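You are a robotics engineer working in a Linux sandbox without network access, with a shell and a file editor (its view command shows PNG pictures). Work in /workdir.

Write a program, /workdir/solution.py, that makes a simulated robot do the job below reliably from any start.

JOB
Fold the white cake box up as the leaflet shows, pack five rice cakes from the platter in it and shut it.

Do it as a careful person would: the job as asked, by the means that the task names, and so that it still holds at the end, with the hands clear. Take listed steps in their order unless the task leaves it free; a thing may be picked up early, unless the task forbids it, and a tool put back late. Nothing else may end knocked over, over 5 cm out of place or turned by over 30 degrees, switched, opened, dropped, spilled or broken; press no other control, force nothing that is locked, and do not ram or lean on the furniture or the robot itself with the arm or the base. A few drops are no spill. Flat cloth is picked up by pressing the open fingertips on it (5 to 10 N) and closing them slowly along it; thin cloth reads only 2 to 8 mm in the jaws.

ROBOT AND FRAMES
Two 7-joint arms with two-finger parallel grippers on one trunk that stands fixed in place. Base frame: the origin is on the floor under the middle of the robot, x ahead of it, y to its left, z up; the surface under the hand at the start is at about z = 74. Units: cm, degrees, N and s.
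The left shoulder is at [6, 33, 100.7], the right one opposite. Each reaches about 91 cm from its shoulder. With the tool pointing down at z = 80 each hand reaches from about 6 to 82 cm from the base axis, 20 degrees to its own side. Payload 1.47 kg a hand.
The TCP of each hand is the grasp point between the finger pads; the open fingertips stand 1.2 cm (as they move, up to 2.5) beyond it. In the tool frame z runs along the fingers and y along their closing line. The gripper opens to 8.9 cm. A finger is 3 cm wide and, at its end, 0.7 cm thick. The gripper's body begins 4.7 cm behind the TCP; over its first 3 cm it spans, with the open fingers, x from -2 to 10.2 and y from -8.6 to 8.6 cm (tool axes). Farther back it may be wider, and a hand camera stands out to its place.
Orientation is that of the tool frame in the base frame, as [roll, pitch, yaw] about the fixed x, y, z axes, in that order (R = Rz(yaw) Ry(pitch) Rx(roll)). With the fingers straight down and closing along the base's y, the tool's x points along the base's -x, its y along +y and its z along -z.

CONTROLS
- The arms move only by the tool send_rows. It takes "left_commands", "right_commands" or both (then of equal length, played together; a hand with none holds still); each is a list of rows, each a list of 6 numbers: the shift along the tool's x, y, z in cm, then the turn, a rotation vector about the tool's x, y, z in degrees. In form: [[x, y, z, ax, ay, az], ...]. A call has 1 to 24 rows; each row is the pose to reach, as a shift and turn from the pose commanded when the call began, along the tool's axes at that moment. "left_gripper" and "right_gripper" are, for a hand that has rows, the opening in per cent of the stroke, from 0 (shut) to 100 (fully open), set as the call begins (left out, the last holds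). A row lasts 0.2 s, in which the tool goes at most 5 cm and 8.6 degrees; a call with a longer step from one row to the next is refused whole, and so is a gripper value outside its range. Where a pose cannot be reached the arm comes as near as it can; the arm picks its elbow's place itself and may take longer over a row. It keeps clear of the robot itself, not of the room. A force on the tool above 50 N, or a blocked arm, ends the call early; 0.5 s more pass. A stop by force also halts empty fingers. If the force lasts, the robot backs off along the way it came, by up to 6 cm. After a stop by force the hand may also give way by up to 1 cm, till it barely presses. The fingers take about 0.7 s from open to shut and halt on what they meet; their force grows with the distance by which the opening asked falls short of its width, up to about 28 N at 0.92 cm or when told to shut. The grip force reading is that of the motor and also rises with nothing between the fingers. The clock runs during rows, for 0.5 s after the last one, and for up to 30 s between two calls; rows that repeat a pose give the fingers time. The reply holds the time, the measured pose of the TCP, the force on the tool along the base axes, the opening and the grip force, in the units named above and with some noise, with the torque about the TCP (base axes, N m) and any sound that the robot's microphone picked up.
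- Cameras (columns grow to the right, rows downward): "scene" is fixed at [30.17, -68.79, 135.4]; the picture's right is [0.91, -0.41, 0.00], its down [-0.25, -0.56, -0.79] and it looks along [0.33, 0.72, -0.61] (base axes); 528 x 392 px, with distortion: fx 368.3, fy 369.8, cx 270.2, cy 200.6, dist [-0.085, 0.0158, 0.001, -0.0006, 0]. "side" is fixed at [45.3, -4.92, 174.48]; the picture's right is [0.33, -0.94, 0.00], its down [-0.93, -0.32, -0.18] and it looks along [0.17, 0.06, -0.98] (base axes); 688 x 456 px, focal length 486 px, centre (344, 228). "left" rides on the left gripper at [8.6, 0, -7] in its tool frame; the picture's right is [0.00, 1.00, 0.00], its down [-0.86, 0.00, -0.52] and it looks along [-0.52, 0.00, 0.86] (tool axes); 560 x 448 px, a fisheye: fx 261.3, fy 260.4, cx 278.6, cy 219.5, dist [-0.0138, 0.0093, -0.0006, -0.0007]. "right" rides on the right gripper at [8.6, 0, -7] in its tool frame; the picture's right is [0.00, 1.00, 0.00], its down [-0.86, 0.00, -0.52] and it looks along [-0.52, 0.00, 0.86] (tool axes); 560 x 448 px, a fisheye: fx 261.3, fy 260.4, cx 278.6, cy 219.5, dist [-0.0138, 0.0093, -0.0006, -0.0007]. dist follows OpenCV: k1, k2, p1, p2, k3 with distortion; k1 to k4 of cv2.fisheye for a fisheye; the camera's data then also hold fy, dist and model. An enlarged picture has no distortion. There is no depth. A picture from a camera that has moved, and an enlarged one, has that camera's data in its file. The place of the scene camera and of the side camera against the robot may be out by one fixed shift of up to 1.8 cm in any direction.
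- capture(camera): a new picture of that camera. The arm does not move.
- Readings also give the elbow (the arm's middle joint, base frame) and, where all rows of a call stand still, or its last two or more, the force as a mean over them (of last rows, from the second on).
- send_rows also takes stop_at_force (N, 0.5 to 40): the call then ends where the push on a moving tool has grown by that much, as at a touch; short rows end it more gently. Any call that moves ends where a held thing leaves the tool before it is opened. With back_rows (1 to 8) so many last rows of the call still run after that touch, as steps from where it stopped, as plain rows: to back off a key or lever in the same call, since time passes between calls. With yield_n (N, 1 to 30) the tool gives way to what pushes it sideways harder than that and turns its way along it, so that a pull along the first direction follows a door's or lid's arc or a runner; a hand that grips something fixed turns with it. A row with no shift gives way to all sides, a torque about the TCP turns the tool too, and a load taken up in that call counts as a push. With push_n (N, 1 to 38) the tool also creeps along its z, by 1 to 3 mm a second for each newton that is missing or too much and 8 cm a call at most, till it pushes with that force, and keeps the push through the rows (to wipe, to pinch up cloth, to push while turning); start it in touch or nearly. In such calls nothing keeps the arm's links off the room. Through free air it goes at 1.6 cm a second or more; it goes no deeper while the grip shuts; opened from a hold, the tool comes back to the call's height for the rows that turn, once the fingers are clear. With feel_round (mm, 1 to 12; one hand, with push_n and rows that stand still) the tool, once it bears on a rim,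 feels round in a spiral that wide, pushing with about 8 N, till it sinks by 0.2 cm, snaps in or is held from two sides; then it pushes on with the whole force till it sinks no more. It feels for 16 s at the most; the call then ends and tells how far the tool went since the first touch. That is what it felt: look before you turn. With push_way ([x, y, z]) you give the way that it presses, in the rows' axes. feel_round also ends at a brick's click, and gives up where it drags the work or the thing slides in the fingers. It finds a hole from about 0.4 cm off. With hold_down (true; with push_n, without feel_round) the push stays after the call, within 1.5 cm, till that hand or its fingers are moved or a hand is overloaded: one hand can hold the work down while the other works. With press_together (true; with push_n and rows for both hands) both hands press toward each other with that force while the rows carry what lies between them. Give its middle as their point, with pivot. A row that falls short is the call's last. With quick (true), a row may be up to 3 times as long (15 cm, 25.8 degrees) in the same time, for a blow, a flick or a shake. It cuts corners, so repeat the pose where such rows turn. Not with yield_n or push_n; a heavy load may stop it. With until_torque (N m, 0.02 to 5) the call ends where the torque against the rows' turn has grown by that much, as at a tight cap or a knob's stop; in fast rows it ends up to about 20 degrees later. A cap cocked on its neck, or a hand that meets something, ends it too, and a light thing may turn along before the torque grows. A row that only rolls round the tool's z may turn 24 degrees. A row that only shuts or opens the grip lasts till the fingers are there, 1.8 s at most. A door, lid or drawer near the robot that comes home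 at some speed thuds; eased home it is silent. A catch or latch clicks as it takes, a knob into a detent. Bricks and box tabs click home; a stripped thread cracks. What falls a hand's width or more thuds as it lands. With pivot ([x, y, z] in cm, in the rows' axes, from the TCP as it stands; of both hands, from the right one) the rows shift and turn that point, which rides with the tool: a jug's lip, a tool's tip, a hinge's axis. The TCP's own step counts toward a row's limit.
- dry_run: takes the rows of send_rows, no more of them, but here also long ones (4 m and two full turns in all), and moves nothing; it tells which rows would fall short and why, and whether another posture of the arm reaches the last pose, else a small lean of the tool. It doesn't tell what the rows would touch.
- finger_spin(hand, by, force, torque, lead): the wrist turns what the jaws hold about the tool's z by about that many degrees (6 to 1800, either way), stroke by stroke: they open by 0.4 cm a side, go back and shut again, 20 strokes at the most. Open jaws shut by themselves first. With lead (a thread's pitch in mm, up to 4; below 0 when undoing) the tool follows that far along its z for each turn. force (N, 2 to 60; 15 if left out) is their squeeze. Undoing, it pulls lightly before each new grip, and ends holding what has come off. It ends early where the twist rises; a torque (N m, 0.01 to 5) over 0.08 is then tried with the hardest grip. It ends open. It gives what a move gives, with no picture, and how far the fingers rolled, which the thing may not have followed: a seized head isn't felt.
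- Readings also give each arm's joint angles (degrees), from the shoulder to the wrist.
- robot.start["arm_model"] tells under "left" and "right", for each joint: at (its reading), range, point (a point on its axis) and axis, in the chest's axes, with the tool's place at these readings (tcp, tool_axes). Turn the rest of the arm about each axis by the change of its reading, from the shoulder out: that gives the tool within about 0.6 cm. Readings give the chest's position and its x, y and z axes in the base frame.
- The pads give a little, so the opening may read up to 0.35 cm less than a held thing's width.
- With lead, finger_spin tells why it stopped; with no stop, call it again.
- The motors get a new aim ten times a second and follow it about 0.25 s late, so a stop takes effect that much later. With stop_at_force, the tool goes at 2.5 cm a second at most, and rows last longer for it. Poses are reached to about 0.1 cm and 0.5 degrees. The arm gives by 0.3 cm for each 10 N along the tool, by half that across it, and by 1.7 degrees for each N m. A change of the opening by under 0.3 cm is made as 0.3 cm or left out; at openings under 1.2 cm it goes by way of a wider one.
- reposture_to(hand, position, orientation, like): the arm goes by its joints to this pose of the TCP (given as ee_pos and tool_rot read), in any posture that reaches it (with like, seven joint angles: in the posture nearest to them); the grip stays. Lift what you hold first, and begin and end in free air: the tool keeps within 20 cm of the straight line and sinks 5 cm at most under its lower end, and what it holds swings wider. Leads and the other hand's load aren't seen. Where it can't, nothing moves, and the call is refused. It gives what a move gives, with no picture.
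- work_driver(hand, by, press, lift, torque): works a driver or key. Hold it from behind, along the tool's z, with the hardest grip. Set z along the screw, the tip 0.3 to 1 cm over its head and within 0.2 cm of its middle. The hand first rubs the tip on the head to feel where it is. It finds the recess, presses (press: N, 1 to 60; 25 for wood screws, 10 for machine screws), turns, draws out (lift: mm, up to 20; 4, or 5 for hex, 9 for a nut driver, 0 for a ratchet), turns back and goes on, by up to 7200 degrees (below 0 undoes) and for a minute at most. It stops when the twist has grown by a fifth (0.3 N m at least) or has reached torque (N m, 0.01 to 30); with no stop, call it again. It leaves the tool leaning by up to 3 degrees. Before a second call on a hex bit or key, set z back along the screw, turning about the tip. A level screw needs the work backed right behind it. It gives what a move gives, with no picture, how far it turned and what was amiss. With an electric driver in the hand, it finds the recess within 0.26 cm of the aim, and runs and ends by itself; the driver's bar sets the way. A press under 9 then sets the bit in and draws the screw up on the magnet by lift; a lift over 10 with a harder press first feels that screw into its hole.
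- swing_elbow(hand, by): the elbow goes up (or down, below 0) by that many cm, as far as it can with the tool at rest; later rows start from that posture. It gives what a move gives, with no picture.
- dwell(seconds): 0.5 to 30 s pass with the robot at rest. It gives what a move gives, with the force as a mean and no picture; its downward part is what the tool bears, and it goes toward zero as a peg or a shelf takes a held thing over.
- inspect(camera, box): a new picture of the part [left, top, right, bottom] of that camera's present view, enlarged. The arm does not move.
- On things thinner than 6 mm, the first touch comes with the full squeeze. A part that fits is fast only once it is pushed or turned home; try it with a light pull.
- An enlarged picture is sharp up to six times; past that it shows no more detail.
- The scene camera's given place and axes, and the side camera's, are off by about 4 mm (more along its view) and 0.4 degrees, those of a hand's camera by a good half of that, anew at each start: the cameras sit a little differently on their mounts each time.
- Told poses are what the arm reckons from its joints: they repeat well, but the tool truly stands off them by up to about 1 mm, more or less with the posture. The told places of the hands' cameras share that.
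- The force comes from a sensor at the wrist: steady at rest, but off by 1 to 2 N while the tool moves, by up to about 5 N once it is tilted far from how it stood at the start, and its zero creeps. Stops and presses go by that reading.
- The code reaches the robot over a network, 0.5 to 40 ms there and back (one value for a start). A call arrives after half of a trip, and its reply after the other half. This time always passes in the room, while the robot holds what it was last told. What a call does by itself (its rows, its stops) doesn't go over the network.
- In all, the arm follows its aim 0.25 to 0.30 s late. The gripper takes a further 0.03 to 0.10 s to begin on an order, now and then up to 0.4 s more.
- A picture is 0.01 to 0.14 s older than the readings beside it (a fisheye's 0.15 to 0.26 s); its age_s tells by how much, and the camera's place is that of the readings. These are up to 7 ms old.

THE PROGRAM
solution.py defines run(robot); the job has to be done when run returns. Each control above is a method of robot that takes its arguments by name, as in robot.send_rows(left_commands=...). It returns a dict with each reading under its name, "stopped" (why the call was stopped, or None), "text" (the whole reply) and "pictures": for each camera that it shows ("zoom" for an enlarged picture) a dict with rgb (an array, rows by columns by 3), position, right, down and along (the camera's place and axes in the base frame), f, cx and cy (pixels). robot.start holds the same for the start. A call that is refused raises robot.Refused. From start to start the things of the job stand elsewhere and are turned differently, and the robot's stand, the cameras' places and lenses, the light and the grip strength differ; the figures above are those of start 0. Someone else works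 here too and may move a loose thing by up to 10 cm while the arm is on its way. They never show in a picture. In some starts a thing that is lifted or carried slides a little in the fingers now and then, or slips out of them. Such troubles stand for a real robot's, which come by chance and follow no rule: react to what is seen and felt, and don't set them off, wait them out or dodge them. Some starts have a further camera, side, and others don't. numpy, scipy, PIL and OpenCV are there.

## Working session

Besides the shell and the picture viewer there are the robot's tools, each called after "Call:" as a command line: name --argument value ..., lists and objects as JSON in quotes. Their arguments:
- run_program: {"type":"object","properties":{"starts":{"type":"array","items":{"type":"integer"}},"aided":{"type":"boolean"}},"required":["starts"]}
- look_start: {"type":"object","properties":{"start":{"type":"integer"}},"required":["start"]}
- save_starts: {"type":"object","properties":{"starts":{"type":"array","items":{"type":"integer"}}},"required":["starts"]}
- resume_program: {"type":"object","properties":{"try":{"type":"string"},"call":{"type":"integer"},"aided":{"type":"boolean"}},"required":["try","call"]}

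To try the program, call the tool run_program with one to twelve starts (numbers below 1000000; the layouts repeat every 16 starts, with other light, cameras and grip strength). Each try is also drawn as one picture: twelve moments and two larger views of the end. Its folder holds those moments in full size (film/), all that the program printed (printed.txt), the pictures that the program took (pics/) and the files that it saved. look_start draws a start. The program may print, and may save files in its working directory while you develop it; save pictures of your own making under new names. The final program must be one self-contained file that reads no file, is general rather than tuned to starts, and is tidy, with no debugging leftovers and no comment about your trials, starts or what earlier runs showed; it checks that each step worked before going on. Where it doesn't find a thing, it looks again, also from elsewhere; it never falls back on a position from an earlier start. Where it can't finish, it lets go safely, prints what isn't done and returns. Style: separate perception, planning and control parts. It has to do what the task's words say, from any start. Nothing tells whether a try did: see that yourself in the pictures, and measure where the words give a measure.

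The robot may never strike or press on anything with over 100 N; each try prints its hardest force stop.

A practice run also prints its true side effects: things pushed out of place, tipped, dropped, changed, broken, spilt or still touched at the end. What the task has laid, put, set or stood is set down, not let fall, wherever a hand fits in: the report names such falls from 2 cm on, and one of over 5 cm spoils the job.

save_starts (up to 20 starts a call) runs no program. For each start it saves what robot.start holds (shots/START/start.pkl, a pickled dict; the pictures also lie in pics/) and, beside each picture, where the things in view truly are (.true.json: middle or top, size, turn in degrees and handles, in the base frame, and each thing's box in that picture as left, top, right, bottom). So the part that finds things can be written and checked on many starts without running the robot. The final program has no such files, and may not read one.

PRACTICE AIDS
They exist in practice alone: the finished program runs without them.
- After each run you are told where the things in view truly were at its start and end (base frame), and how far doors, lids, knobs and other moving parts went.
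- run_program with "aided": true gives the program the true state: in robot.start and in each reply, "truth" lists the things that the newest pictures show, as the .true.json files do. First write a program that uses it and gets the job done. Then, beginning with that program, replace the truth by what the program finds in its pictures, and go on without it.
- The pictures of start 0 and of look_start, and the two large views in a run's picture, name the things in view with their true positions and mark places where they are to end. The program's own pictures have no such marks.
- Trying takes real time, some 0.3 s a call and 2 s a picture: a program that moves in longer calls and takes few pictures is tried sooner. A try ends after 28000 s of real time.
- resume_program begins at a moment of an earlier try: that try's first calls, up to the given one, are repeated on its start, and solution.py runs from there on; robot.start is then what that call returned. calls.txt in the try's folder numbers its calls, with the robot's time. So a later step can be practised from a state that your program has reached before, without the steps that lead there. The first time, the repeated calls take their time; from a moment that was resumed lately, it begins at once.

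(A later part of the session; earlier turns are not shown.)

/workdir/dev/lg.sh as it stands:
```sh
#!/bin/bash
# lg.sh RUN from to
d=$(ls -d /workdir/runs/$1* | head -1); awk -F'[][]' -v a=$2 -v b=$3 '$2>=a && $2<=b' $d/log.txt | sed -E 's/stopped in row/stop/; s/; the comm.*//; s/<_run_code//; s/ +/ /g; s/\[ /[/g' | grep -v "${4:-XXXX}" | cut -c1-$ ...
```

Call:
run_program --starts '[8,15,2,12,14,17,19,22]' --aided true

```text
start 8: the program ran to its end; ended at 1068 s after 563 calls; force stops 0; side effects: none; picture: runs/066_start8/film.png
truly, at the start (base frame, cm): white cake box middle [60.7, -8.7, 74.1], turned -156.0 degrees; rice cake middle [55.1, 42.2, 76.1], turned 93.0 degrees; white cake box inside top [60.8, -8.8, 74.3], turned -156.0 degrees; rice cake middle [51.8, 34.8, 76.1], turned 160.0 degrees; rice cake middle [57.8, 29.4, 76.1], turned -133.0 degrees; rice cake middle [63.1, 41.4, 76.1], turned 26.0 degrees; rice cake middle [64.8, 33.4, 76.1], turned -41.0 degrees; white cake box right front ear middle [46.2, -3.5, 74.1], turned to -0.0 degrees (shut 90.0, open 0.0); white cake box right side middle [50.6, -13.3, 74.1], turned to -0.0 degrees (shut 90.0, open 0.0); white cake box wall top middle [55.2, 3.4, 74.1], turned to -0.0 degrees (shut 90.0, open 0.0); white cake box inner wall middle [54.1, 5.9, 74.1], turned to -0.0 degrees (shut 90.0, open 0.0); white cake box front wall middle [56.3, 0.9, 74.1], turned to -0.0 degrees (shut 90.0, open 0.0); platter middle [58.5, 36.2, 74.5], turned 139.0 degrees; white cake box right back ear middle [55.0, -22.8, 74.1], turned to 0.0 degrees (shut 90.0, open 0.0); white cake box left front ear middle [66.3, 5.7, 74.1], turned to -0.0 degrees (shut 90.0, open 0.0); white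 cake box back wall middle [65.1, -18.3, 74.1], turned to -0.0 degrees (shut 90.0, open 0.0)
truly, at the end (base frame, cm): white cake box middle [48.5, -3.5, 74.1], turned 163.0 degrees; rice cake middle [51.7, -8.6, 75.4], turned 143.0 degrees; white cake box inside top [48.4, -3.7, 74.3], turned 163.0 degrees; rice cake middle [43.6, -6.1, 75.4], turned 61.0 degrees; rice cake middle [53.5, -2.4, 75.4], turned -151.0 degrees; rice cake middle [45.2, 0.2, 75.4], turned -6.0 degrees; rice cake middle [48.4, -4.3, 75.4], turned -58.0 degrees; white cake box left back ear middle [52.0, -12.8, 76.6], turned to 89.5 degrees (shut 90.0, open 0.0); white cake box back wall middle [46.1, -11.4, 76.6], turned to 89.3 degrees (shut 90.0, open 0.0); white cake box lid middle [48.3, -4.1, 79.0], turned to 90.7 degrees (shut 90.0, open 0.0); white cake box left lid wing middle [56.2, -6.1, 77.1], turned to 93.3 degrees (shut 90.0, open 0.0); white cake box wall top middle [50.7, 4.0, 79.0], turned to 85.0 degrees (shut 90.0, open 0.0); white cake box left side middle [56.8, -6.0, 76.6], turned to 89.1 degrees (shut 90.0, open 0.0); white cake box right back ear middle [40.5, -9.4, 76.6], turned to 89.5 degrees (shut 90.0, open 0.0); white cake box right front ear middle [45.2, 5.6, 76.6], turned to 89.6 degrees (shut 90.0, open 0.0); white cake box front wall middle [50.8, 4.3, 76.6], turned to 89.4 degrees (shut 90.0, open 0.0)
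truly, parts that move: white cake box right front ear turns from 90 (shut) to 0 (open) degrees: -0 at the start, -16.3 to 147.8 on the way, 89.6 at the end; white cake box right side turns from 90 (shut) to 0 (open) degrees: -0 at the start, -0 to 141.9 on the way, 89.2 at the end; white cake box wall top turns from 90 (shut) to 0 (open) degrees: -0 at the start, -0 to 98.4 on the way, 85 at the end; white cake box inner wall turns from 90 (shut) to 0 (open) degrees: -0 at the start, -0 to 108.9 on the way, 94.1 at the end; white cake box front wall turns from 90 (shut) to 0 (open) degrees: -0 at the start, -0 to 91 on the way, 89.4 at the end; white cake box right back ear turns from 90 (shut) to 0 (open) degrees: 0 at the start, -16.3 to 148.4 on the way, 89.5 at the end; white cake box left front ear turns from 90 (shut) to 0 (open) degrees: -0 at the start, -12.4 to 146 on the way, 89.6 at the end; white cake box back wall turns from 90 (shut) to 0 (open) degrees: -0 at the start, -0.1 to 90.5 on the way, 89.3 at the end
fold up side wall 2: the edge slipped off the finger
fold in the flap: a pose is out of reach
calls 563 real 862 s clicks 2 front=89 top=85 inner=94 back=89 lid=91 flap=89 s+=89 w+=90 e++=90 e+-=90 s-=89 w-=93 e-+=90 e--=90

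start 15: the program ran to its end; ended at 1118 s after 586 calls; force stops 0; side effects: none; picture: runs/066_start15/film.png
truly, at the start (base frame, cm): white cake box middle [37.2, -17.7, 74.1], turned -60.0 degrees; rice cake middle [49.2, 29.3, 76.1], turned 31.0 degrees; white cake box inside top [37.4, -17.6, 74.3], turned -60.0 degrees; rice cake middle [50.9, 21.4, 76.1], turned -61.0 degrees; rice cake middle [41.2, 30.2, 76.1], turned 98.0 degrees; rice cake middle [43.8, 17.4, 76.1], turned -128.0 degrees; rice cake middle [37.8, 22.8, 76.1], turned 165.0 degrees; white cake box back wall middle [46.3, -12.4, 74.1], turned to -0.0 degrees (shut 90.0, open 0.0); white cake box left back ear middle [40.7, -2.9, 74.1], turned to 0.0 degrees (shut 90.0, open 0.0); white cake box lid middle [55.0, -7.3, 74.1], turned to 0.0 degrees (shut 90.0, open 0.0); white cake box left lid wing middle [50.2, 1.5, 74.1], turned to 0.0 degrees (shut 90.0, open 0.0); white cake box right back ear middle [51.9, -21.9, 74.1], turned to 0.0 degrees (shut 90.0, open 0.0); white cake box left side middle [31.6, -8.1, 74.1], turned to -0.0 degrees (shut 90.0, open 0.0); white cake box right lid wing middle [60.4, -15.8, 74.1], turned to 0.0 degrees (shut 90.0, open 0.0); white cake box right side middle [42.8, -27.3, 74.1], turned to -0.0 degrees (shut 90.0, open 0.0); white cake box lid flap middle [63.3, -2.4, 74.1], turned to 0.0 degrees (shut 90.0, open 0.0)
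truly, at the end (base frame, cm): white cake box middle [48.5, -3.3, 74.1], turned 163.0 degrees; rice cake middle [51.5, -8.3, 75.4], turned 163.0 degrees; white cake box inside top [48.5, -3.4, 74.3], turned 163.0 degrees; rice cake middle [43.6, -6.1, 75.4], turned 79.0 degrees; rice cake middle [53.4, -2.0, 75.4], turned -116.0 degrees; rice cake middle [45.2, 0.4, 75.4], turned 14.0 degrees; rice cake middle [48.2, -4.0, 75.4], turned -62.0 degrees; white cake box left back ear middle [52.0, -12.5, 76.6], turned to 89.5 degrees (shut 90.0, open 0.0); white cake box back wall middle [46.2, -11.2, 76.6], turned to 88.5 degrees (shut 90.0, open 0.0); white cake box lid middle [48.3, -3.9, 78.9], turned to 91.6 degrees (shut 90.0, open 0.0); platter middle [44.6, 24.2, 74.5], turned -149.0 degrees; white cake box left lid wing middle [56.2, -5.9, 77.1], turned to 91.9 degrees (shut 90.0, open 0.0); white cake box wall top middle [50.7, 4.2, 79.0], turned to 81.0 degrees (shut 90.0, open 0.0); white cake box left side middle [56.8, -5.8, 76.6], turned to 89.2 degrees (shut 90.0, open 0.0); white cake box right back ear middle [40.5, -9.1, 76.6], turned to 89.5 degrees (shut 90.0, open 0.0); white cake box right front ear middle [45.2, 5.9, 76.6], turned to 89.6 degrees (shut 90.0, open 0.0)
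truly, parts that move: white cake box back wall turns from 90 (shut) to 0 (open) degrees: -0 at the start, -0.1 to 90.5 on the way, 88.5 at the end; white cake box left back ear turns from 90 (shut) to 0 (open) degrees: 0 at the start, -13.3 to 148.4 on the way, 89.5 at the end; white cake box lid turns from 90 (shut) to 0 (open) degrees: 0 at the start, -0.7 to 91.6 on the way, 91.6 at the end; white cake box left lid wing turns from 90 (shut) to 0 (open) degrees: 0 at the start, 0 to 154.8 on the way, 91.9 at the end; white cake box right back ear turns from 90 (shut) to 0 (open) degrees: 0 at the start, -18.4 to 149.3 on the way, 89.5 at the end; white cake box left side turns from 90 (shut) to 0 (open) degrees: -0 at the start, -0 to 140.9 on the way, 89.2 at the end; white cake box right lid wing turns from 90 (shut) to 0 (open) degrees: 0 at the start, 0 to 150.2 on the way, 89 at the end; white cake box right side turns from 90 (shut) to 0 (open) degrees: -0 at the start, -0 to 142.7 on the way, 89.3 at the end
fold up side wall 2: the edge slipped off the finger
fold in the left wing: the edge slipped off the finger
calls 586 real 916 s clicks 2 front=90 top=81 inner=98 back=88 lid=92 flap=88 s+=89 w+=89 e++=90 e+-=90 s-=89 w-=92 e-+=90 e--=90

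start 2: the program ran to its end; ended at 1064 s after 581 calls; force stops 1, the hardest at 50 N; side effects: none; picture: runs/066_start2/film.png
truly, at the start (base frame, cm): white cake box middle [42.6, 0.2, 74.1], turned -85.0 degrees; rice cake middle [50.0, 35.7, 76.1], turned 47.0 degrees; white cake box inside top [42.7, 0.2, 74.3], turned -85.0 degrees; rice cake middle [42.2, 33.6, 76.1], turned 114.0 degrees; rice cake middle [54.5, 29.0, 76.1], turned -20.0 degrees; rice cake middle [41.8, 25.5, 76.1], turned -179.0 degrees; rice cake middle [49.4, 22.6, 76.1], turned -112.0 degrees; white cake box back wall middle [53.1, 1.1, 74.1], turned to 0.0 degrees (shut 90.0, open 0.0); white cake box right side middle [43.5, -10.9, 74.1], turned to -0.0 degrees (shut 90.0, open 0.0); white cake box right back ear middle [54.0, -9.9, 74.1], turned to 0.0 degrees (shut 90.0, open 0.0); white cake box left side middle [41.6, 11.2, 74.1], turned to -0.0 degrees (shut 90.0, open 0.0); white cake box front wall middle [32.0, -0.8, 74.1], turned to -0.0 degrees (shut 90.0, open 0.0); white cake box left back ear middle [52.1, 12.1, 74.1], turned to 0.0 degrees (shut 90.0, open 0.0); white cake box wall top middle [29.3, -1.0, 74.1], turned to -0.0 degrees (shut 90.0, open 0.0); white cake box right front ear middle [32.8, -11.8, 74.1], turned to -0.0 degrees (shut 90.0, open 0.0); white cake box lid middle [63.1, 2.0, 74.1], turned to 0.0 degrees (shut 90.0, open 0.0)
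truly, at the end (base frame, cm): white cake box middle [48.3, -4.2, 74.1], turned 164.0 degrees; rice cake middle [51.3, -9.1, 75.4], turned 180.0 degrees; white cake box inside top [48.3, -4.4, 74.3], turned 164.0 degrees; rice cake middle [43.5, -6.8, 75.4], turned 110.0 degrees; rice cake middle [53.4, -2.9, 75.4], turned -113.0 degrees; rice cake middle [44.9, -0.6, 75.4], turned 31.0 degrees; rice cake middle [48.2, -5.0, 75.4], turned -36.0 degrees; white cake box left back ear middle [51.9, -13.4, 76.6], turned to 89.6 degrees (shut 90.0, open 0.0); white cake box back wall middle [46.1, -12.1, 76.6], turned to 89.9 degrees (shut 90.0, open 0.0); white cake box lid middle [48.2, -4.7, 78.7], turned to 91.8 degrees (shut 90.0, open 0.0); white cake box left lid wing middle [56.0, -6.7, 76.9], turned to 95.1 degrees (shut 90.0, open 0.0); white cake box left side middle [56.6, -6.6, 76.6], turned to 89.3 degrees (shut 90.0, open 0.0); platter middle [47.6, 29.3, 74.5], turned 160.0 degrees; white cake box right back ear middle [40.4, -10.1, 76.6], turned to 89.6 degrees (shut 90.0, open 0.0); white cake box wall top middle [50.5, 3.3, 79.0], turned to 84.9 degrees (shut 90.0, open 0.0); white cake box front wall middle [50.5, 3.6, 76.6], turned to 89.4 degrees (shut 90.0, open 0.0)
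truly, parts that move: white cake box back wall turns from 90 (shut) to 0 (open) degrees: 0 at the start, -0.1 to 90.5 on the way, 89.9 at the end; white cake box right side turns from 90 (shut) to 0 (open) degrees: -0 at the start, -0 to 141.4 on the way, 89.5 at the end; white cake box right back ear turns from 90 (shut) to 0 (open) degrees: 0 at the start, -14.3 to 147.9 on the way, 89.6 at the end; white cake box left side turns from 90 (shut) to 0 (open) degrees: -0 at the start, -0 to 144.9 on the way, 89.3 at the end; white cake box front wall turns from 90 (shut) to 0 (open) degrees: -0 at the start, -0 to 90.7 on the way, 89.4 at the end; white cake box left back ear turns from 90 (shut) to 0 (open) degrees: 0 at the start, -24.4 to 145.8 on the way, 89.6 at the end; white cake box wall top turns from 90 (shut) to 0 (open) degrees: -0 at the start, -0 to 98.1 on the way, 84.9 at the end; white cake box right front ear turns from 90 (shut) to 0 (open) degrees: -0 at the start, -14.3 to 148.8 on the way, 89.6 at the end
fold up side wall 1: stopped in row 3 (right hand): the force on the tool passed its limit at 50 N (the readings are from after the stop); the commanded pose is now the measured one
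fold in the left wing: the edge slipped off the finger
pack cake 2: the cake has moved
calls 581 real 863 s clicks 2 front=89 top=85 inner=94 back=90 lid=92 flap=88 s+=90 w+=90 e++=90 e+-=90 s-=89 w-=95 e-+=90 e--=90

start 12: the program ran to its end; ended at 1010 s after 533 calls; force stops 0; side effects: none; picture: runs/066_start12/film.png
truly, at the start (base frame, cm): white cake box middle [41.0, -10.8, 74.1], turned -117.0 degrees; rice cake middle [38.2, 22.1, 76.1], turned 175.0 degrees; white cake box inside top [41.2, -10.9, 74.3], turned -117.0 degrees; rice cake middle [40.7, 29.8, 76.1], turned 108.0 degrees; rice cake middle [48.9, 29.7, 76.1], turned 16.0 degrees; rice cake middle [44.7, 17.3, 76.1], turned -118.0 degrees; rice cake middle [51.3, 22.0, 76.1], turned -51.0 degrees; white cake box left side middle [46.1, -1.0, 74.1], turned to -0.0 degrees (shut 90.0, open 0.0); white cake box left back ear middle [55.4, -5.8, 74.1], turned to 0.0 degrees (shut 90.0, open 0.0); white cake box back wall middle [50.4, -15.7, 74.1], turned to -0.0 degrees (shut 90.0, open 0.0); white cake box left front ear middle [36.5, 3.9, 74.1], turned to -0.0 degrees (shut 90.0, open 0.0); white cake box front wall middle [31.6, -6.0, 74.1], turned to -0.0 degrees (shut 90.0, open 0.0); platter middle [44.7, 24.2, 74.5], turned -72.0 degrees; white cake box wall top middle [29.2, -4.7, 74.1], turned to -0.0 degrees (shut 90.0, open 0.0); white cake box right side middle [35.9, -20.6, 74.1], turned to -0.0 degrees (shut 90.0, open 0.0); white cake box inner wall middle [26.8, -3.5, 74.1], turned to -0.0 degrees (shut 90.0, open 0.0)
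truly, at the end (base frame, cm): white cake box middle [48.3, -4.1, 74.1], turned 164.0 degrees; rice cake middle [51.5, -9.1, 75.4], turned 173.0 degrees; white cake box inside top [48.2, -4.2, 74.3], turned 164.0 degrees; rice cake middle [43.4, -6.6, 75.4], turned 92.0 degrees; rice cake middle [53.3, -2.7, 75.4], turned -118.0 degrees; rice cake middle [45.1, -0.4, 75.4], turned 0.0 degrees; rice cake middle [48.2, -4.8, 75.4], turned -52.0 degrees; white cake box left back ear middle [51.9, -13.2, 76.6], turned to 90.7 degrees (shut 90.0, open 0.0); white cake box back wall middle [46.1, -12.0, 76.6], turned to 89.2 degrees (shut 90.0, open 0.0); white cake box lid middle [48.1, -4.6, 78.7], turned to 92.5 degrees (shut 90.0, open 0.0); white cake box left lid wing middle [56.0, -6.6, 76.9], turned to 94.3 degrees (shut 90.0, open 0.0); platter middle [44.7, 24.2, 74.5], turned -72.0 degrees; white cake box left side middle [56.6, -6.4, 76.6], turned to 89.4 degrees (shut 90.0, open 0.0); white cake box wall top middle [50.4, 3.5, 79.0], turned to 80.9 degrees (shut 90.0, open 0.0); white cake box front wall middle [50.5, 3.8, 76.6], turned to 89.5 degrees (shut 90.0, open 0.0); white cake box right front ear middle [44.9, 5.0, 76.6], turned to 89.6 degrees (shut 90.0, open 0.0)
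truly, parts that move: white cake box left side turns from 90 (shut) to 0 (open) degrees: -0 at the start, -0 to 143.7 on the way, 89.4 at the end; white cake box left back ear turns from 90 (shut) to 0 (open) degrees: 0 at the start, -21.2 to 146.2 on the way, 90.7 at the end; white cake box back wall turns from 90 (shut) to 0 (open) degrees: -0 at the start, -0.1 to 90.5 on the way, 89.2 at the end; white cake box left front ear turns from 90 (shut) to 0 (open) degrees: -0 at the start, -21.2 to 146.7 on the way, 89.6 at the end; white cake box front wall turns from 90 (shut) to 0 (open) degrees: -0 at the start, -0 to 90.8 on the way, 89.5 at the end; white cake box wall top turns from 90 (shut) to 0 (open) degrees: -0 at the start, -0 to 98.5 on the way, 80.9 at the end; white cake box right side turns from 90 (shut) to 0 (open) degrees: -0 at the start, -0 to 142.1 on the way, 89.4 at the end; white cake box inner wall turns from 90 (shut) to 0 (open) degrees: -0 at the start, -0 to 109.7 on the way, 98.2 at the end
fold in the left wing: the edge slipped off the finger
calls 533 real 812 s clicks 2 front=90 top=81 inner=98 back=89 lid=92 flap=88 s+=89 w+=92 e++=90 e+-=90 s-=89 w-=94 e-+=91 e--=90

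start 14: the program ran to its end; ended at 987 s after 516 calls; force stops 0; side effects: none; picture: runs/066_start14/film.png
truly, at the start (base frame, cm): white cake box middle [58.2, -13.3, 74.1], turned -109.0 degrees; rice cake middle [48.5, 23.9, 76.1], turned 168.0 degrees; white cake box inside top [58.4, -13.3, 74.3], turned -109.0 degrees; rice cake middle [54.8, 18.8, 76.1], turned -125.0 degrees; rice cake middle [51.4, 31.5, 76.1], turned 101.0 degrees; rice cake middle [59.5, 31.1, 76.1], turned 34.0 degrees; rice cake middle [61.6, 23.2, 76.1], turned -58.0 degrees; white cake box wall top middle [45.7, -8.8, 74.1], turned to -0.0 degrees (shut 90.0, open 0.0); white cake box inner wall middle [43.1, -7.9, 74.1], turned to -0.0 degrees (shut 90.0, open 0.0); white cake box front wall middle [48.3, -9.7, 74.1], turned to -0.0 degrees (shut 90.0, open 0.0); platter middle [55.1, 25.7, 74.5], turned -146.0 degrees; white cake box right front ear middle [44.4, -20.1, 74.1], turned to -0.0 degrees (shut 90.0, open 0.0); white cake box left front ear middle [51.8, 0.7, 74.1], turned to -0.0 degrees (shut 90.0, open 0.0); white cake box right side middle [54.6, -23.7, 74.1], turned to -0.0 degrees (shut 90.0, open 0.0); white cake box left side middle [61.9, -2.8, 74.1], turned to -0.0 degrees (shut 90.0, open 0.0); white cake box back wall middle [68.2, -16.8, 74.1], turned to -0.0 degrees (shut 90.0, open 0.0)
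truly, at the end (base frame, cm): white cake box middle [48.4, -3.2, 74.1], turned 165.0 degrees; rice cake middle [51.9, -7.8, 75.4], turned 167.0 degrees; white cake box inside top [48.4, -3.4, 74.3], turned 165.0 degrees; rice cake middle [43.5, -5.5, 75.4], turned 85.0 degrees; rice cake middle [53.6, -1.7, 75.4], turned -126.0 degrees; rice cake middle [45.3, 0.7, 75.4], turned 18.0 degrees; rice cake middle [48.7, -3.6, 75.4], turned -59.0 degrees; white cake box left back ear middle [52.1, -12.3, 76.6], turned to 89.6 degrees (shut 90.0, open 0.0); white cake box back wall middle [46.3, -11.1, 76.6], turned to 90.0 degrees (shut 90.0, open 0.0); platter middle [55.1, 25.7, 74.5], turned -146.0 degrees; white cake box lid middle [48.3, -3.7, 78.7], turned to 91.7 degrees (shut 90.0, open 0.0); white cake box wall top middle [50.5, 4.4, 79.0], turned to 83.2 degrees (shut 90.0, open 0.0); white cake box left lid wing middle [56.1, -5.6, 76.9], turned to 95.3 degrees (shut 90.0, open 0.0); white cake box left side middle [56.8, -5.5, 76.6], turned to 89.3 degrees (shut 90.0, open 0.0); white cake box right back ear middle [40.6, -9.2, 76.6], turned to 89.6 degrees (shut 90.0, open 0.0); white cake box front wall middle [50.6, 4.7, 76.6], turned to 89.4 degrees (shut 90.0, open 0.0)
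truly, parts that move: white cake box wall top turns from 90 (shut) to 0 (open) degrees: -0 at the start, -0 to 98.1 on the way, 83.2 at the end; white cake box inner wall turns from 90 (shut) to 0 (open) degrees: -0 at the start, -0 to 108 on the way, 95.9 at the end; white cake box front wall turns from 90 (shut) to 0 (open) degrees: -0 at the start, -0 to 91 on the way, 89.4 at the end; white cake box right front ear turns from 90 (shut) to 0 (open) degrees: -0 at the start, -17.1 to 148.5 on the way, 89.6 at the end; white cake box left front ear turns from 90 (shut) to 0 (open) degrees: -0 at the start, -13.8 to 146.5 on the way, 89.6 at the end; white cake box right side turns from 90 (shut) to 0 (open) degrees: -0 at the start, -0 to 142.2 on the way, 89.4 at the end; white cake box left side turns from 90 (shut) to 0 (open) degrees: -0 at the start, -0 to 141.2 on the way, 89.3 at the end; white cake box back wall turns from 90 (shut) to 0 (open) degrees: -0 at the start, -0.4 to 90.5 on the way, 90 at the end
calls 516 real 772 s clicks 2 front=89 top=83 inner=96 back=90 lid=92 flap=88 s+=89 w+=93 e++=90 e+-=90 s-=89 w-=95 e-+=90 e--=90

start 17: the program ran to its end; ended at 1064 s after 559 calls; force stops 0; side effects: none; picture: runs/066_start17/film.png
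truly, at the start (base frame, cm): white cake box middle [42.2, -11.7, 74.1], turned -101.0 degrees; rice cake middle [38.6, 17.5, 76.1], turned -151.0 degrees; white cake box inside top [42.3, -11.7, 74.3], turned -101.0 degrees; rice cake middle [35.2, 24.8, 76.1], turned 142.0 degrees; rice cake middle [48.2, 26.5, 76.1], turned 8.0 degrees; rice cake middle [46.7, 18.5, 76.1], turned -84.0 degrees; rice cake middle [41.0, 30.4, 76.1], turned 75.0 degrees; platter middle [41.9, 23.5, 74.5], turned -172.0 degrees; white cake box left side middle [44.3, -0.8, 74.1], turned to -0.0 degrees (shut 90.0, open 0.0); white cake box front wall middle [31.8, -9.6, 74.1], turned to -0.0 degrees (shut 90.0, open 0.0); white cake box left front ear middle [33.7, 1.2, 74.1], turned to -0.0 degrees (shut 90.0, open 0.0); white cake box wall top middle [29.1, -9.1, 74.1], turned to -0.0 degrees (shut 90.0, open 0.0); white cake box inner wall middle [26.4, -8.6, 74.1], turned to -0.0 degrees (shut 90.0, open 0.0); white cake box back wall middle [52.5, -13.7, 74.1], turned to -0.0 degrees (shut 90.0, open 0.0); white cake box left back ear middle [54.6, -2.9, 74.1], turned to 0.0 degrees (shut 90.0, open 0.0); white cake box right side middle [40.0, -22.5, 74.1], turned to -0.0 degrees (shut 90.0, open 0.0)
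truly, at the end (base frame, cm): white cake box middle [48.4, -4.0, 74.1], turned 164.0 degrees; rice cake middle [51.4, -8.8, 75.4], turned 141.0 degrees; white cake box inside top [48.3, -4.2, 74.3], turned 164.0 degrees; rice cake middle [43.5, -6.5, 75.4], turned -137.0 degrees; rice cake middle [53.2, -2.5, 75.4], turned 60.0 degrees; rice cake middle [45.2, -0.2, 75.4], turned -84.0 degrees; rice cake middle [48.4, -4.5, 75.4], turned 8.0 degrees; white cake box left back ear middle [52.0, -13.2, 76.6], turned to 89.5 degrees (shut 90.0, open 0.0); white cake box back wall middle [46.2, -11.9, 76.6], turned to 89.1 degrees (shut 90.0, open 0.0); white cake box lid middle [48.2, -4.6, 78.6], turned to 93.3 degrees (shut 90.0, open 0.0); white cake box left lid wing middle [56.1, -6.5, 76.8], turned to 92.7 degrees (shut 90.0, open 0.0); white cake box left side middle [56.7, -6.3, 76.6], turned to 89.5 degrees (shut 90.0, open 0.0); white cake box wall top middle [50.5, 3.6, 79.0], turned to 81.1 degrees (shut 90.0, open 0.0); platter middle [41.9, 23.5, 74.5], turned -172.0 degrees; white cake box right back ear middle [40.5, -9.9, 76.6], turned to 89.5 degrees (shut 90.0, open 0.0); white cake box front wall middle [50.6, 3.9, 76.6], turned to 89.5 degrees (shut 90.0, open 0.0)
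truly, parts that move: white cake box left side turns from 90 (shut) to 0 (open) degrees: -0 at the start, -0 to 144.1 on the way, 89.5 at the end; white cake box front wall turns from 90 (shut) to 0 (open) degrees: -0 at the start, -0 to 90.7 on the way, 89.5 at the end; white cake box left front ear turns from 90 (shut) to 0 (open) degrees: -0 at the start, -22.4 to 148.7 on the way, 89.6 at the end; white cake box wall top turns from 90 (shut) to 0 (open) degrees: -0 at the start, -0 to 98.2 on the way, 81.1 at the end; white cake box inner wall turns from 90 (shut) to 0 (open) degrees: -0 at the start, -0 to 107.5 on the way, 98 at the end; white cake box back wall turns from 90 (shut) to 0 (open) degrees: -0 at the start, -0.1 to 90.5 on the way, 89.1 at the end; white cake box left back ear turns from 90 (shut) to 0 (open) degrees: 0 at the start, -22.4 to 147.2 on the way, 89.5 at the end; white cake box right side turns from 90 (shut) to 0 (open) degrees: -0 at the start, -0 to 142.6 on the way, 89.6 at the end
fold in the left front ear: the box isn't seen
fold in the left wing: the edge slipped off the finger
calls 559 real 864 s clicks 2 front=90 top=81 inner=98 back=89 lid=93 flap=87 s+=90 w+=92 e++=90 e+-=90 s-=90 w-=93 e-+=90 e--=90

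start 19: the program ran to its end; ended at 996 s after 530 calls; force stops 0; side effects: none; picture: runs/066_start19/film.png
truly, at the start (base frame, cm): white cake box middle [60.0, -8.1, 74.1], turned 156.0 degrees; rice cake middle [48.6, 30.2, 76.1], turned 53.0 degrees; white cake box inside top [59.9, -8.2, 74.3], turned 156.0 degrees; rice cake middle [53.7, 23.9, 76.1], turned -14.0 degrees; rice cake middle [41.4, 19.2, 76.1], turned -173.0 degrees; rice cake middle [49.2, 17.1, 76.1], turned -106.0 degrees; rice cake middle [41.0, 27.3, 76.1], turned 120.0 degrees; white cake box right back ear middle [45.6, -13.1, 74.1], turned to 0.0 degrees (shut 90.0, open 0.0); white cake box right side middle [49.9, -3.5, 74.1], turned to -0.0 degrees (shut 90.0, open 0.0); platter middle [46.8, 23.5, 74.5], turned 166.0 degrees; white cake box back wall middle [55.6, -17.7, 74.1], turned to -0.0 degrees (shut 90.0, open 0.0); white cake box right lid wing middle [42.2, -23.0, 74.1], turned to 0.0 degrees (shut 90.0, open 0.0); white cake box right front ear middle [54.3, 6.3, 74.1], turned to -0.0 degrees (shut 90.0, open 0.0); white cake box lid middle [51.5, -26.9, 74.1], turned to 0.0 degrees (shut 90.0, open 0.0); white cake box front wall middle [64.3, 1.6, 74.1], turned to -0.0 degrees (shut 90.0, open 0.0); white cake box left back ear middle [65.7, -22.2, 74.1], turned to 0.0 degrees (shut 90.0, open 0.0)
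truly, at the end (base frame, cm): white cake box middle [48.3, -3.8, 74.1], turned 165.0 degrees; rice cake middle [51.4, -8.8, 75.4], turned 119.0 degrees; white cake box inside top [48.2, -4.0, 74.3], turned 165.0 degrees; rice cake middle [43.3, -6.4, 75.4], turned -174.0 degrees; rice cake middle [53.3, -2.4, 75.4], turned 34.0 degrees; rice cake middle [44.9, -0.1, 75.4], turned -107.0 degrees; rice cake middle [48.2, -4.5, 75.4], turned -14.0 degrees; white cake box left back ear middle [51.9, -13.0, 76.6], turned to 89.5 degrees (shut 90.0, open 0.0); white cake box back wall middle [46.1, -11.7, 76.6], turned to 88.9 degrees (shut 90.0, open 0.0); white cake box lid middle [48.1, -4.4, 78.8], turned to 92.5 degrees (shut 90.0, open 0.0); platter middle [46.8, 23.5, 74.5], turned 166.0 degrees; white cake box left lid wing middle [56.0, -6.3, 76.9], turned to 93.7 degrees (shut 90.0, open 0.0); white cake box wall top middle [50.4, 3.7, 79.0], turned to 83.1 degrees (shut 90.0, open 0.0); white cake box left side middle [56.6, -6.1, 76.6], turned to 89.3 degrees (shut 90.0, open 0.0); white cake box front wall middle [50.4, 4.0, 76.6], turned to 89.4 degrees (shut 90.0, open 0.0); white cake box right front ear middle [44.8, 5.3, 76.6], turned to 89.6 degrees (shut 90.0, open 0.0)
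truly, parts that move: white cake box right back ear turns from 90 (shut) to 0 (open) degrees: 0 at the start, -17.1 to 148.9 on the way, 89.5 at the end; white cake box right side turns from 90 (shut) to 0 (open) degrees: -0 at the start, -0 to 142.2 on the way, 89.3 at the end; white cake box back wall turns from 90 (shut) to 0 (open) degrees: -0 at the start, -0.1 to 90.5 on the way, 88.9 at the end; white cake box right lid wing turns from 90 (shut) to 0 (open) degrees: 0 at the start, 0 to 150.7 on the way, 89.4 at the end; white cake box right front ear turns from 90 (shut) to 0 (open) degrees: -0 at the start, -17.2 to 147 on the way, 89.6 at the end; white cake box lid turns from 90 (shut) to 0 (open) degrees: 0 at the start, -0.7 to 92.5 on the way, 92.5 at the end; white cake box front wall turns from 90 (shut) to 0 (open) degrees: -0 at the start, -0 to 91 on the way, 89.4 at the end; white cake box left back ear turns from 90 (shut) to 0 (open) degrees: 0 at the start, -13.2 to 146.8 on the way, 89.5 at the end
calls 530 real 802 s clicks 2 front=89 top=83 inner=96 back=89 lid=92 flap=88 s+=89 w+=89 e++=90 e+-=90 s-=89 w-=94 e-+=90 e--=90

start 22: the program ran to its end; ended at 812 s after 420 calls; force stops 0; side effects: none; picture: runs/066_start22/film.png
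truly, at the start (base frame, cm): white cake box middle [53.5, -12.7, 74.1], turned 116.0 degrees; rice cake middle [67.3, 17.3, 76.1], turned -135.0 degrees; white cake box inside top [53.4, -12.8, 74.3], turned 116.0 degrees; rice cake middle [63.1, 24.2, 76.1], turned 158.0 degrees; rice cake middle [68.4, 30.3, 76.1], turned 66.0 degrees; rice cake middle [75.2, 19.1, 76.1], turned -68.0 degrees; rice cake middle [75.9, 27.1, 76.1], turned -1.0 degrees; white cake box back wall middle [44.0, -17.4, 74.1], turned to -0.0 degrees (shut 90.0, open 0.0); white cake box right back ear middle [39.2, -7.5, 74.1], turned to 0.0 degrees (shut 90.0, open 0.0); white cake box right side middle [48.6, -2.8, 74.1], turned to -0.0 degrees (shut 90.0, open 0.0); white cake box lid middle [35.0, -21.9, 74.1], turned to -0.0 degrees (shut 90.0, open 0.0); white cake box right lid wing middle [30.3, -13.1, 74.1], turned to 0.0 degrees (shut 90.0, open 0.0); white cake box left back ear middle [49.0, -27.3, 74.1], turned to 0.0 degrees (shut 90.0, open 0.0); white cake box left side middle [58.4, -22.7, 74.1], turned to -0.0 degrees (shut 90.0, open 0.0); white cake box front wall middle [63.0, -8.0, 74.1], turned to -0.0 degrees (shut 90.0, open 0.0); white cake box right front ear middle [58.2, 1.9, 74.1], turned to -0.0 degrees (shut 90.0, open 0.0)
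truly, at the end (base frame, cm): white cake box middle [50.5, -3.5, 74.2], turned 165.0 degrees; rice cake middle [67.3, 17.3, 76.1], turned -135.0 degrees; white cake box inside top [50.5, -3.6, 74.3], turned 165.0 degrees; rice cake middle [63.1, 24.2, 76.1], turned 158.0 degrees; rice cake middle [68.4, 30.3, 76.1], turned 66.0 degrees; rice cake middle [75.2, 19.1, 76.1], turned -68.0 degrees; rice cake middle [75.9, 27.1, 76.1], turned -1.0 degrees; white cake box left back ear middle [54.3, -12.7, 76.6], turned to 87.7 degrees (shut 90.0, open 0.0); white cake box left lid wing middle [54.9, -26.3, 74.2], turned to 0.6 degrees (shut 90.0, open 0.0); white cake box right back ear middle [42.7, -9.6, 76.6], turned to 87.6 degrees (shut 90.0, open 0.0); white cake box lid middle [45.3, -23.4, 74.1], turned to 0.0 degrees (shut 90.0, open 0.0); white cake box back wall middle [47.8, -13.7, 74.2], turned to -0.0 degrees (shut 90.0, open 0.0); white cake box wall top middle [52.5, 4.1, 79.0], turned to 81.4 degrees (shut 90.0, open 0.0); white cake box left side middle [58.9, -5.7, 76.6], turned to 88.8 degrees (shut 90.0, open 0.0); white cake box right front ear middle [46.9, 5.6, 76.6], turned to 89.6 degrees (shut 90.0, open 0.0); white cake box front wall middle [52.6, 4.5, 76.6], turned to 89.5 degrees (shut 90.0, open 0.0)
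truly, parts that move: white cake box back wall turns from 90 (shut) to 0 (open) degrees: -0 at the start, -0.1 to 0.2 on the way, -0 at the end; white cake box right back ear turns from 90 (shut) to 0 (open) degrees: 0 at the start, -14.9 to 147.9 on the way, 87.6 at the end; white cake box right side turns from 90 (shut) to 0 (open) degrees: -0 at the start, -0 to 141.7 on the way, 89.6 at the end; white cake box lid turns from 90 (shut) to 0 (open) degrees: -0 at the start, -0.2 to 0.1 on the way, 0 at the end; white cake box right lid wing turns from 90 (shut) to 0 (open) degrees: 0 at the start, -0.1 to 12.3 on the way, 0.7 at the end; white cake box left back ear turns from 90 (shut) to 0 (open) degrees: 0 at the start, -11.4 to 147.9 on the way, 87.7 at the end; white cake box left side turns from 90 (shut) to 0 (open) degrees: -0 at the start, -0 to 140 on the way, 88.8 at the end; white cake box front wall turns from 90 (shut) to 0 (open) degrees: -0 at the start, -0 to 91.1 on the way, 89.5 at the end
fold up side wall 2: the edge slipped off the finger
fold in the right wing: the box isn't seen
fold in the right wing: the edge slipped off the finger
fold in the right wing: the box isn't seen
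FAILED 8 fold in the right wing
calls 420 real 581 s clicks 2 front=90 top=81 inner=98 s+=90 e++=88 e+-=90 s-=89 e-+=88 e--=90
```

```bash
cd /workdir; W=180 bash dev/lg.sh 066_start22 0 2000 | grep -vE "travel<|route gap|withdraw" | awk '/step 8/{p=1} p' | cut -c1-180 | head -120
```

```text
[233] === step 8 fold in the right wing
[237] look moved 0.14 0.75/79 [48.66 -12.58 163.99] err [0.2 0. -0. ] true [48.5, -12.6, 74.1] 164.0 tilt 0
[238] descend<bring_to l p[8.98 -0.01 11.36] F[0. -0.5 0.1] w4.0/0.1 
[239] feel<descend l p[8.99 -0.03 4.34] F[0. -0.5 0.2] w4.0/0.1 
[240] bring_to<fold_wing l p[8.64 -0.03 4.38] F[-0. -0.2 1. ] w0.29/25.1 
[241] bring_to<fold_wing l p[11.92 -8.92 4.39] F[0.2 -0.4 0.2] w0.29/24.9 
[242] grip<bring_to l p[8.65 -0.04 4.39] F[0.3 -0.5 0.5] w4.0/0.0 
[245] look moved 0.36 0.73/65 [48.26 -3.05 164.45] err [0.3 -0.1 -0.5] true [48.0, -3.0, 74.2] 165.0 tilt 0
[245] team left ('wing', 1) 2.6
[250] look moved 0.28 0.63/37 [47.99 -3.08 164.47] err [-0. -0.1 -0.5] true [48.0, -3.0, 74.2] 165.0 tilt 0
[251] descend<hold_down r p[-7.44 22.05 9.81] F[-0.6 0.9 -0.9] w0.0/22.9 
[252] feel<descend r p[-4.28 21.95 3.55] F[-0.2 0.7 -0.9] w0.0/22.4 
[253] press<hold_down r p[-4.28 21.96 3.05] F[2.8 3.2 10.3] w0.0/22.5 
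[254] press<hold_down r p[-4.28 21.95 3.02] F[8.1 6.4 27.7] w0.0/22.2 
[256] look moved 0.10 0.48/20 0.48/20 0.48/20 [47.92 -3.04 164.6 ] err [-0.1 -0. -0.4] true [48.0, -3.0, 74.2] 165.0 tilt 0
[257] descend<engage l p[10.68 22.07 10.17] F[0.4 -0.5 -0.1] w6.01/0.0 H28 
[258] feel<descend l p[10.08 22.03 3.18] F[0.4 -0.7 0.5] w6.01/0.0 H28 
[259] lift_edge<fold_by_edge l p[9.98 22.06 2.29] F[0.2 -0.7 0.3] w6.01/0.2 H28 
[260] lift_edge<fold_by_edge l p[10.01 22.05 2.21] F[0.3 -0.4 0.3] w6.01/0.2 H28 
[261] lift_edge<fold_by_edge l p[9.96 22.03 2.11] F[0.2 -0.5 0.4] w6.01/0.1 H28 
[262] lift_edge<fold_by_edge l p[9.99 22.06 2.05] F[0.6 -0.9 2.5] w6.01/0.2 H27 
[263] lift_edge<fold_by_edge l p[10. 22.06 2.03] F[0.7 -1.4 3.8] w6.01/1.1 H27 
[264] lift_edge<fold_by_edge l p[8.78 22.16 1.91] F[10.2 -2.5 6. ] w6.25/5.5 H25 
[265] lift_edge<fold_by_edge l p[8.46 22.25 1.89] F[13.5 -2.9 5.4] w6.31/7.9 H21 
[266] lift_edge<fold_by_edge l p[8.47 22.18 2.35] F[1.7 -0.9 -0.6] w6.01/0.6 H2 w+=3 TILT 1 !! stop 4 (left hand): the held thing left the tool
[267] lift_edge<fold_by_edge l p[7.06 22.18 5.01] F[10.2 -0.9 -1.2] w6.16/4.7 H8 w+=12 w-=6 TILT 6 
[268] fold_by_edge<fold_wing l p[9.79 22.09 2.71] F[-0.1 -0.5 0.2] w6.01/0.1 H4 w+=0 w-=1 
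[269] fold_by_edge<fold_wing l p[5.7 22.06 4.48] F[0.1 -0.4 0. ] w6.01/0.1 H3 
[270] fold_by_edge<fold_wing l p[4.25 22.04 3.78] F[0.1 -0.6 0.3] w2.49/0.0 H4 
[271] wait<fold_by_edge l p[4.26 22.04 3.8 ] F[0.1 -0.4 0.4] w2.49/0.1 r p[-4.42 21.88 3.04] F[-0.3 1.1 3.4] w0.0/21.3 
[272] fold_by_edge<fold_wing l p[8.16 22.04 5.61] F[0.1 -0.8 0.3] w2.49/0.0 H3 
[276] look moved 1.21 0.65/42 0.65/42 [49.59 -3.29 164.31] err [-0. 0. 0.3] true [49.6, -3.3, 74.2] 164.0 tilt 0
[276] fold w+=2 clear 32 true 
[276] team left ('wing', 1) 2.4
[283] look moved 0.13 0.65/33 [49.69 -3.31 164.13] err [0.1 -0. 0.1] true [49.6, -3.3, 74.2] 164.0 tilt 0
[284] descend<hold_down r p[-7.5 21.93 9.85] F[-0.4 0.9 -0.9] w0.0/22.4 
[285] feel<descend r p[-4.22 21.97 3.57] F[-0.7 1.1 -0.5] w0.0/22.4 
[286] press<hold_down r p[-4.25 21.93 3.03] F[2.8 3.4 9.3] w0.0/22.0 
[287] press<hold_down r p[-4.26 21.92 3. ] F[8.4 6.4 25.5] w0.0/22.5 
[289] look moved 0.11 0.45/14 0.45/14 0.45/14 [49.63 -3.26 164.31] err [0. 0. 0.3] true [49.6, -3.3, 74.2] 164.0 tilt 0
[290] descend<engage l p[10.74 21.9 10.15] F[-0.4 -0.7 0.6] w6.01/0.2 H26 
[291] feel<descend l p[10.18 21.97 3.25] F[0.1 -0.3 0.3] w6.01/0.0 H26 
[292] lift_edge<fold_by_edge l p[10.1 21.99 2.32] F[0.2 -0.5 0.1] w6.01/0.0 H25 
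[293] lift_edge<fold_by_edge l p[10.05 22.02 2.22] F[0.2 -0.5 0.2] w6.01/0.2 H25 
[294] lift_edge<fold_by_edge l p[10.08 22.01 2.08] F[0.4 -1. 1.5] w6.01/0.2 H25 
[295] lift_edge<fold_by_edge l p[10.05 22.02 2.07] F[0.9 -0.7 2.1] w6.01/0.1 H25 
[296] lift_edge<fold_by_edge l p[10.03 22.02 2.05] F[0.4 -1.1 3.3] w6.01/0.3 H25 
[297] lift_edge<fold_by_edge l p[8.75 22.12 1.89] F[10. -1.9 5.4] w6.25/5.2 H20 
[298] lift_edge<fold_by_edge l p[8.45 22.19 1.84] F[13.8 -2.5 6. ] w6.31/6.8 H18 
[299] lift_edge<fold_by_edge l p[8.41 22.07 2.31] F[1.4 -0.9 -0.6] w6.01/0.6 H1 w+=3 TILT 1 !! stop 4 (left hand): the held thing left the tool
[300] lift_edge<fold_by_edge l p[7.13 22.31 4.99] F[9.3 -1.1 -1. ] w6.16/4.4 H7 w+=11 w-=6 TILT 6 
[301] fold_by_edge<fold_wing l p[9.9 22.07 2.71] F[0.2 -0.7 0.5] w6.01/0.0 H2 w+=0 w-=1 
[302] fold_by_edge<fold_wing l p[5.72 22.08 4.39] F[0.2 -0.2 0.6] w6.01/0.1 H0 
[303] fold_by_edge<fold_wing l p[4.36 22.07 3.76] F[0.2 -0.4 0.6] w2.49/0.1 H1 
[304] wait<fold_by_edge l p[4.34 22.07 3.76] F[0.5 -0.5 0.3] w2.49/0.1 r p[-4.42 21.88 3.06] F[0.1 1.2 0.7] w0.0/21.8 
[305] fold_by_edge<fold_wing l p[8.14 22.05 5.64] F[0.4 -0.6 0.6] w2.49/0.2 H0 
[309] look moved 1.21 0.60/29 0.59/29 0.60/29 0.60/29 [51.33 -3.52 164.21] err [0. -0. 0.2] true [51.3, -3.5, 74.2] 164.0 tilt 0
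[309] fold w+=2 clear 33 true 
[309] team left ('wing', 1) 2.2
[314] look moved 0.04 0.65/33 [51.32 -3.56 164.17] err [0. -0.1 0.2] true [51.3, -3.5, 74.2] 164.0 tilt 0
[315] descend<hold_down r p[-7.43 21.9 9.75] F[-0.6 1.3 -0.7] w0.0/23.0 
[316] feel<descend r p[-4.22 21.93 3.57] F[-0.9 1.1 -0.7] w0.0/22.5 
[317] press<hold_down r p[-4.2 21.93 3.05] F[3.9 3.3 11.1] w0.0/22.1 
[318] press<hold_down r p[-4.2 21.93 3.03] F[8.3 4.5 23.9] w0.0/22.3 
[320] SETBACK the box isn't seen ['0.44/14', '0.44/14', '0.44/14']
[327] look moved 0.17 0.78/146 [51.42 -3.49 164.44] err [0.1 0. 0.4] true [51.3, -3.5, 74.2] 164.0 tilt 0
[331] look moved 0.10 0.76/66 [51.51 -3.5 164.47] err [0.2 0. 0.5] true [51.3, -3.5, 74.2] 164.0 tilt 0
[332] descend<bring_to l p[8.92 -0. 11.44] F[0.3 -0.3 0.4] w4.0/0.1 
[333] feel<descend l p[8.85 -0. 4.46] F[0.1 -0.4 0.6] w4.0/0.1 
[334] bring_to<fold_wing l p[8.59 0. 4.41] F[0.6 0.3 0.5] w0.29/25.0 
[335] bring_to<fold_wing l p[12.11 0.48 4.39] F[-0.2 -0.4 0.3] w0.29/24.6 
[336] grip<bring_to l p[8.59 -0.05 4.39] F[-0. -0.2 0.2] w4.0/0.1 
[339] look moved 0.31 0.73/66 [48.31 -3. 165.01] err [0.2 -0. 0. ] true [48.1, -3.0, 74.2] 165.0 tilt 0
[339] team left ('wing', 1) 2.5
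[343] look moved 0.25 0.62/36 [48.13 -3.07 164.72] err [0. -0.1 -0.3] true [48.1, -3.0, 74.2] 165.0 tilt 0
[344] descend<hold_down r p[-7.45 22.1 9.78] F[-1. 1.5 -1.1] w0.0/22.8 
[345] feel<descend r p[-4.19 22.04 3.52] F[-0.6 2. -1.1] w0.0/23.2 
[346] press<hold_down r p[-4.25 22.03 3.03] F[3.3 3.5 12.2] w0.0/22.2 
[347] press<hold_down r p[-4.26 22.03 3.01] F[8. 6. 26.6] w0.0/22.2 
[349] look moved 0.20 0.49/19 0.49/19 0.49/19 [47.99 -3.02 165.02] err [-0.1 -0. 0. ] true [48.1, -3.0, 74.2] 165.0 tilt 0
[350] descend<engage l p[10.73 21.99 10.19] F[0.5 -0.6 0.1] w6.01/0.1 H26 
[351] feel<descend l p[10.17 21.96 3.2 ] F[0.4 -0.5 0.8] w6.01/0.0 H26 
[352] lift_edge<fold_by_edge l p[10.01 22.05 2.32] F[0.8 -0.1 0.7] w6.01/0.0 H26 
[353] lift_edge<fold_by_edge l p[10.11 22.02 2.16] F[0.6 -0. 0.5] w6.01/0.0 H26 
[354] lift_edge<fold_by_edge l p[10.06 22.03 2.11] F[0.8 -0.6 1.2] w6.01/0.0 H26 
[355] lift_edge<fold_by_edge l p[10.06 22.03 2.09] F[0.1 -0.3 1.8] w6.01/0.7 H26 
[356] lift_edge<fold_by_edge l p[10.07 22.03 2.07] F[0.7 -1.3 3.8] w6.01/1.1 H26 
[357] lift_edge<fold_by_edge l p[8.77 22.17 1.86] F[9.2 -2.3 4. ] w6.2/4.5 H22 
[358] lift_edge<fold_by_edge l p[8.46 22.24 1.82] F[13. -2.1 5.8] w6.31/6.5 H20 
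[359] lift_edge<fold_by_edge l p[8.29 22.29 1.82] F[15. -3. 6.4] w6.36/8.6 H19 
[360] lift_edge<fold_by_edge l p[8.16 22.1 2.34] F[0.4 -0.6 0.2] w6.01/0.0 H0 !! stop 4 (left hand): the held thing left the tool
[361] lift_edge<fold_by_edge l p[6.15 22.11 5.23] F[0.5 -0.4 0.2] w6.01/0.1 H0 
[361] SETBACK the edge slipped off the finger 
[369] look moved 1.12 0.77/137 0.77/136 [49. -3.21 165.62] err [0.1 -0. -0.4] true [48.9, -3.2, 74.2] 166.0 tilt 0
[369] fold w+=4 clear 26 true 
[369] team left ('wing', 1) 2.3
[373] look moved 0.14 0.63/31 [48.9 -3.24 165.43] err [0. -0. -0.6] true [48.9, -3.2, 74.2] 166.0 tilt 0
[374] descend<hold_down r p[-7.47 21.98 9.78] F[-0.9 1.5 -1.3] w0.0/22.5 
[375] feel<descend r p[-4.32 21.99 3.55] F[-0.9 1.5 -0.9] w0.0/22.8 
[376] press<hold_down r p[-4.34 21.99 3.04] F[3.5 4.1 12. ] w0.0/22.1 
[377] press<hold_down r p[-4.34 21.97 3.01] F[8.1 6.3 25.8] w0.0/22.0 
[379] SETBACK the box isn't seen ['0.45/14', '0.45/14', '0.45/14']
[385] look moved 0.15 0.78/143 [49.01 -3.2 165.59] err [0.1 0. -0.4] true [48.9, -3.2, 74.2] 166.0 tilt 0
[385] team left ('wing', 1) 2.3
[389] look moved 0.09 0.64/32 [48.98 -3.23 165.38] err [0.1 -0. -0.6] true [48.9, -3.2, 74.2] 166.0 tilt 0
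[390] descend<hold_down r p[-7.54 22.05 9.78] F[-1. 1.6 -1.6] w0.0/22.1 
[391] feel<descend r p[-4.28 22.02 3.54] F[-0.9 1.2 -1.1] w0.0/23.1 
[392] press<hold_down r p[-4.29 22.04 3.05] F[3.6 3.7 11.8] w0.0/22.0 
[393] press<hold_down r p[-4.3 22.03 3.02] F[8.1 5.8 25.1] w0.0/22.0 
[395] look moved 0.15 0.45/14 0.45/14 0.45/14 [48.89 -3.17 165.58] err [-0. 0. -0.4] true [48.9, -3.2, 74.2] 166.0 tilt 0
[396] descend<engage l p[10.78 22.01 10.24] F[0.4 -0.3 0.7] w6.01/0.2 H25 
[397] feel<descend l p[10.11 21.98 3.26] F[0.4 -0.2 1.2] w6.01/0.0 H25 
[398] lift_edge<fold_by_edge l p[10.07 21.97 2.33] F[0.3 -0.7 0.5] w6.01/0.0 H25 
[399] lift_edge<fold_by_edge l p[10.1 21.95 2.26] F[0.3 -0.5 0.8] w6.01/0.1 H25 
[400] lift_edge<fold_by_edge l p[10.06 21.94 2.16] F[0.2 -0.6 0.4] w6.01/0.1 H25 
[401] lift_edge<fold_by_edge l p[10.09 21.95 2.07] F[0.4 -0.1 0.8] w6.01/0.0 H25 
[402] lift_edge<fold_by_edge l p[10. 21.97 2.06] F[1.1 -1.3 3.2] w6.01/0.4 H25 
[403] lift_edge<fold_by_edge l p[9.99 21.97 2.05] F[1. -1.6 3.8] w6.01/0.7 H25 
[404] lift_edge<fold_by_edge l p[8.76 22.13 1.85] F[10.4 -2.7 5.7] w6.25/5.1 H21 
[405] lift_edge<fold_by_edge l p[8.5 22.18 1.85] F[13.5 -3.1 5.5] w6.31/7.1 H18 
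```

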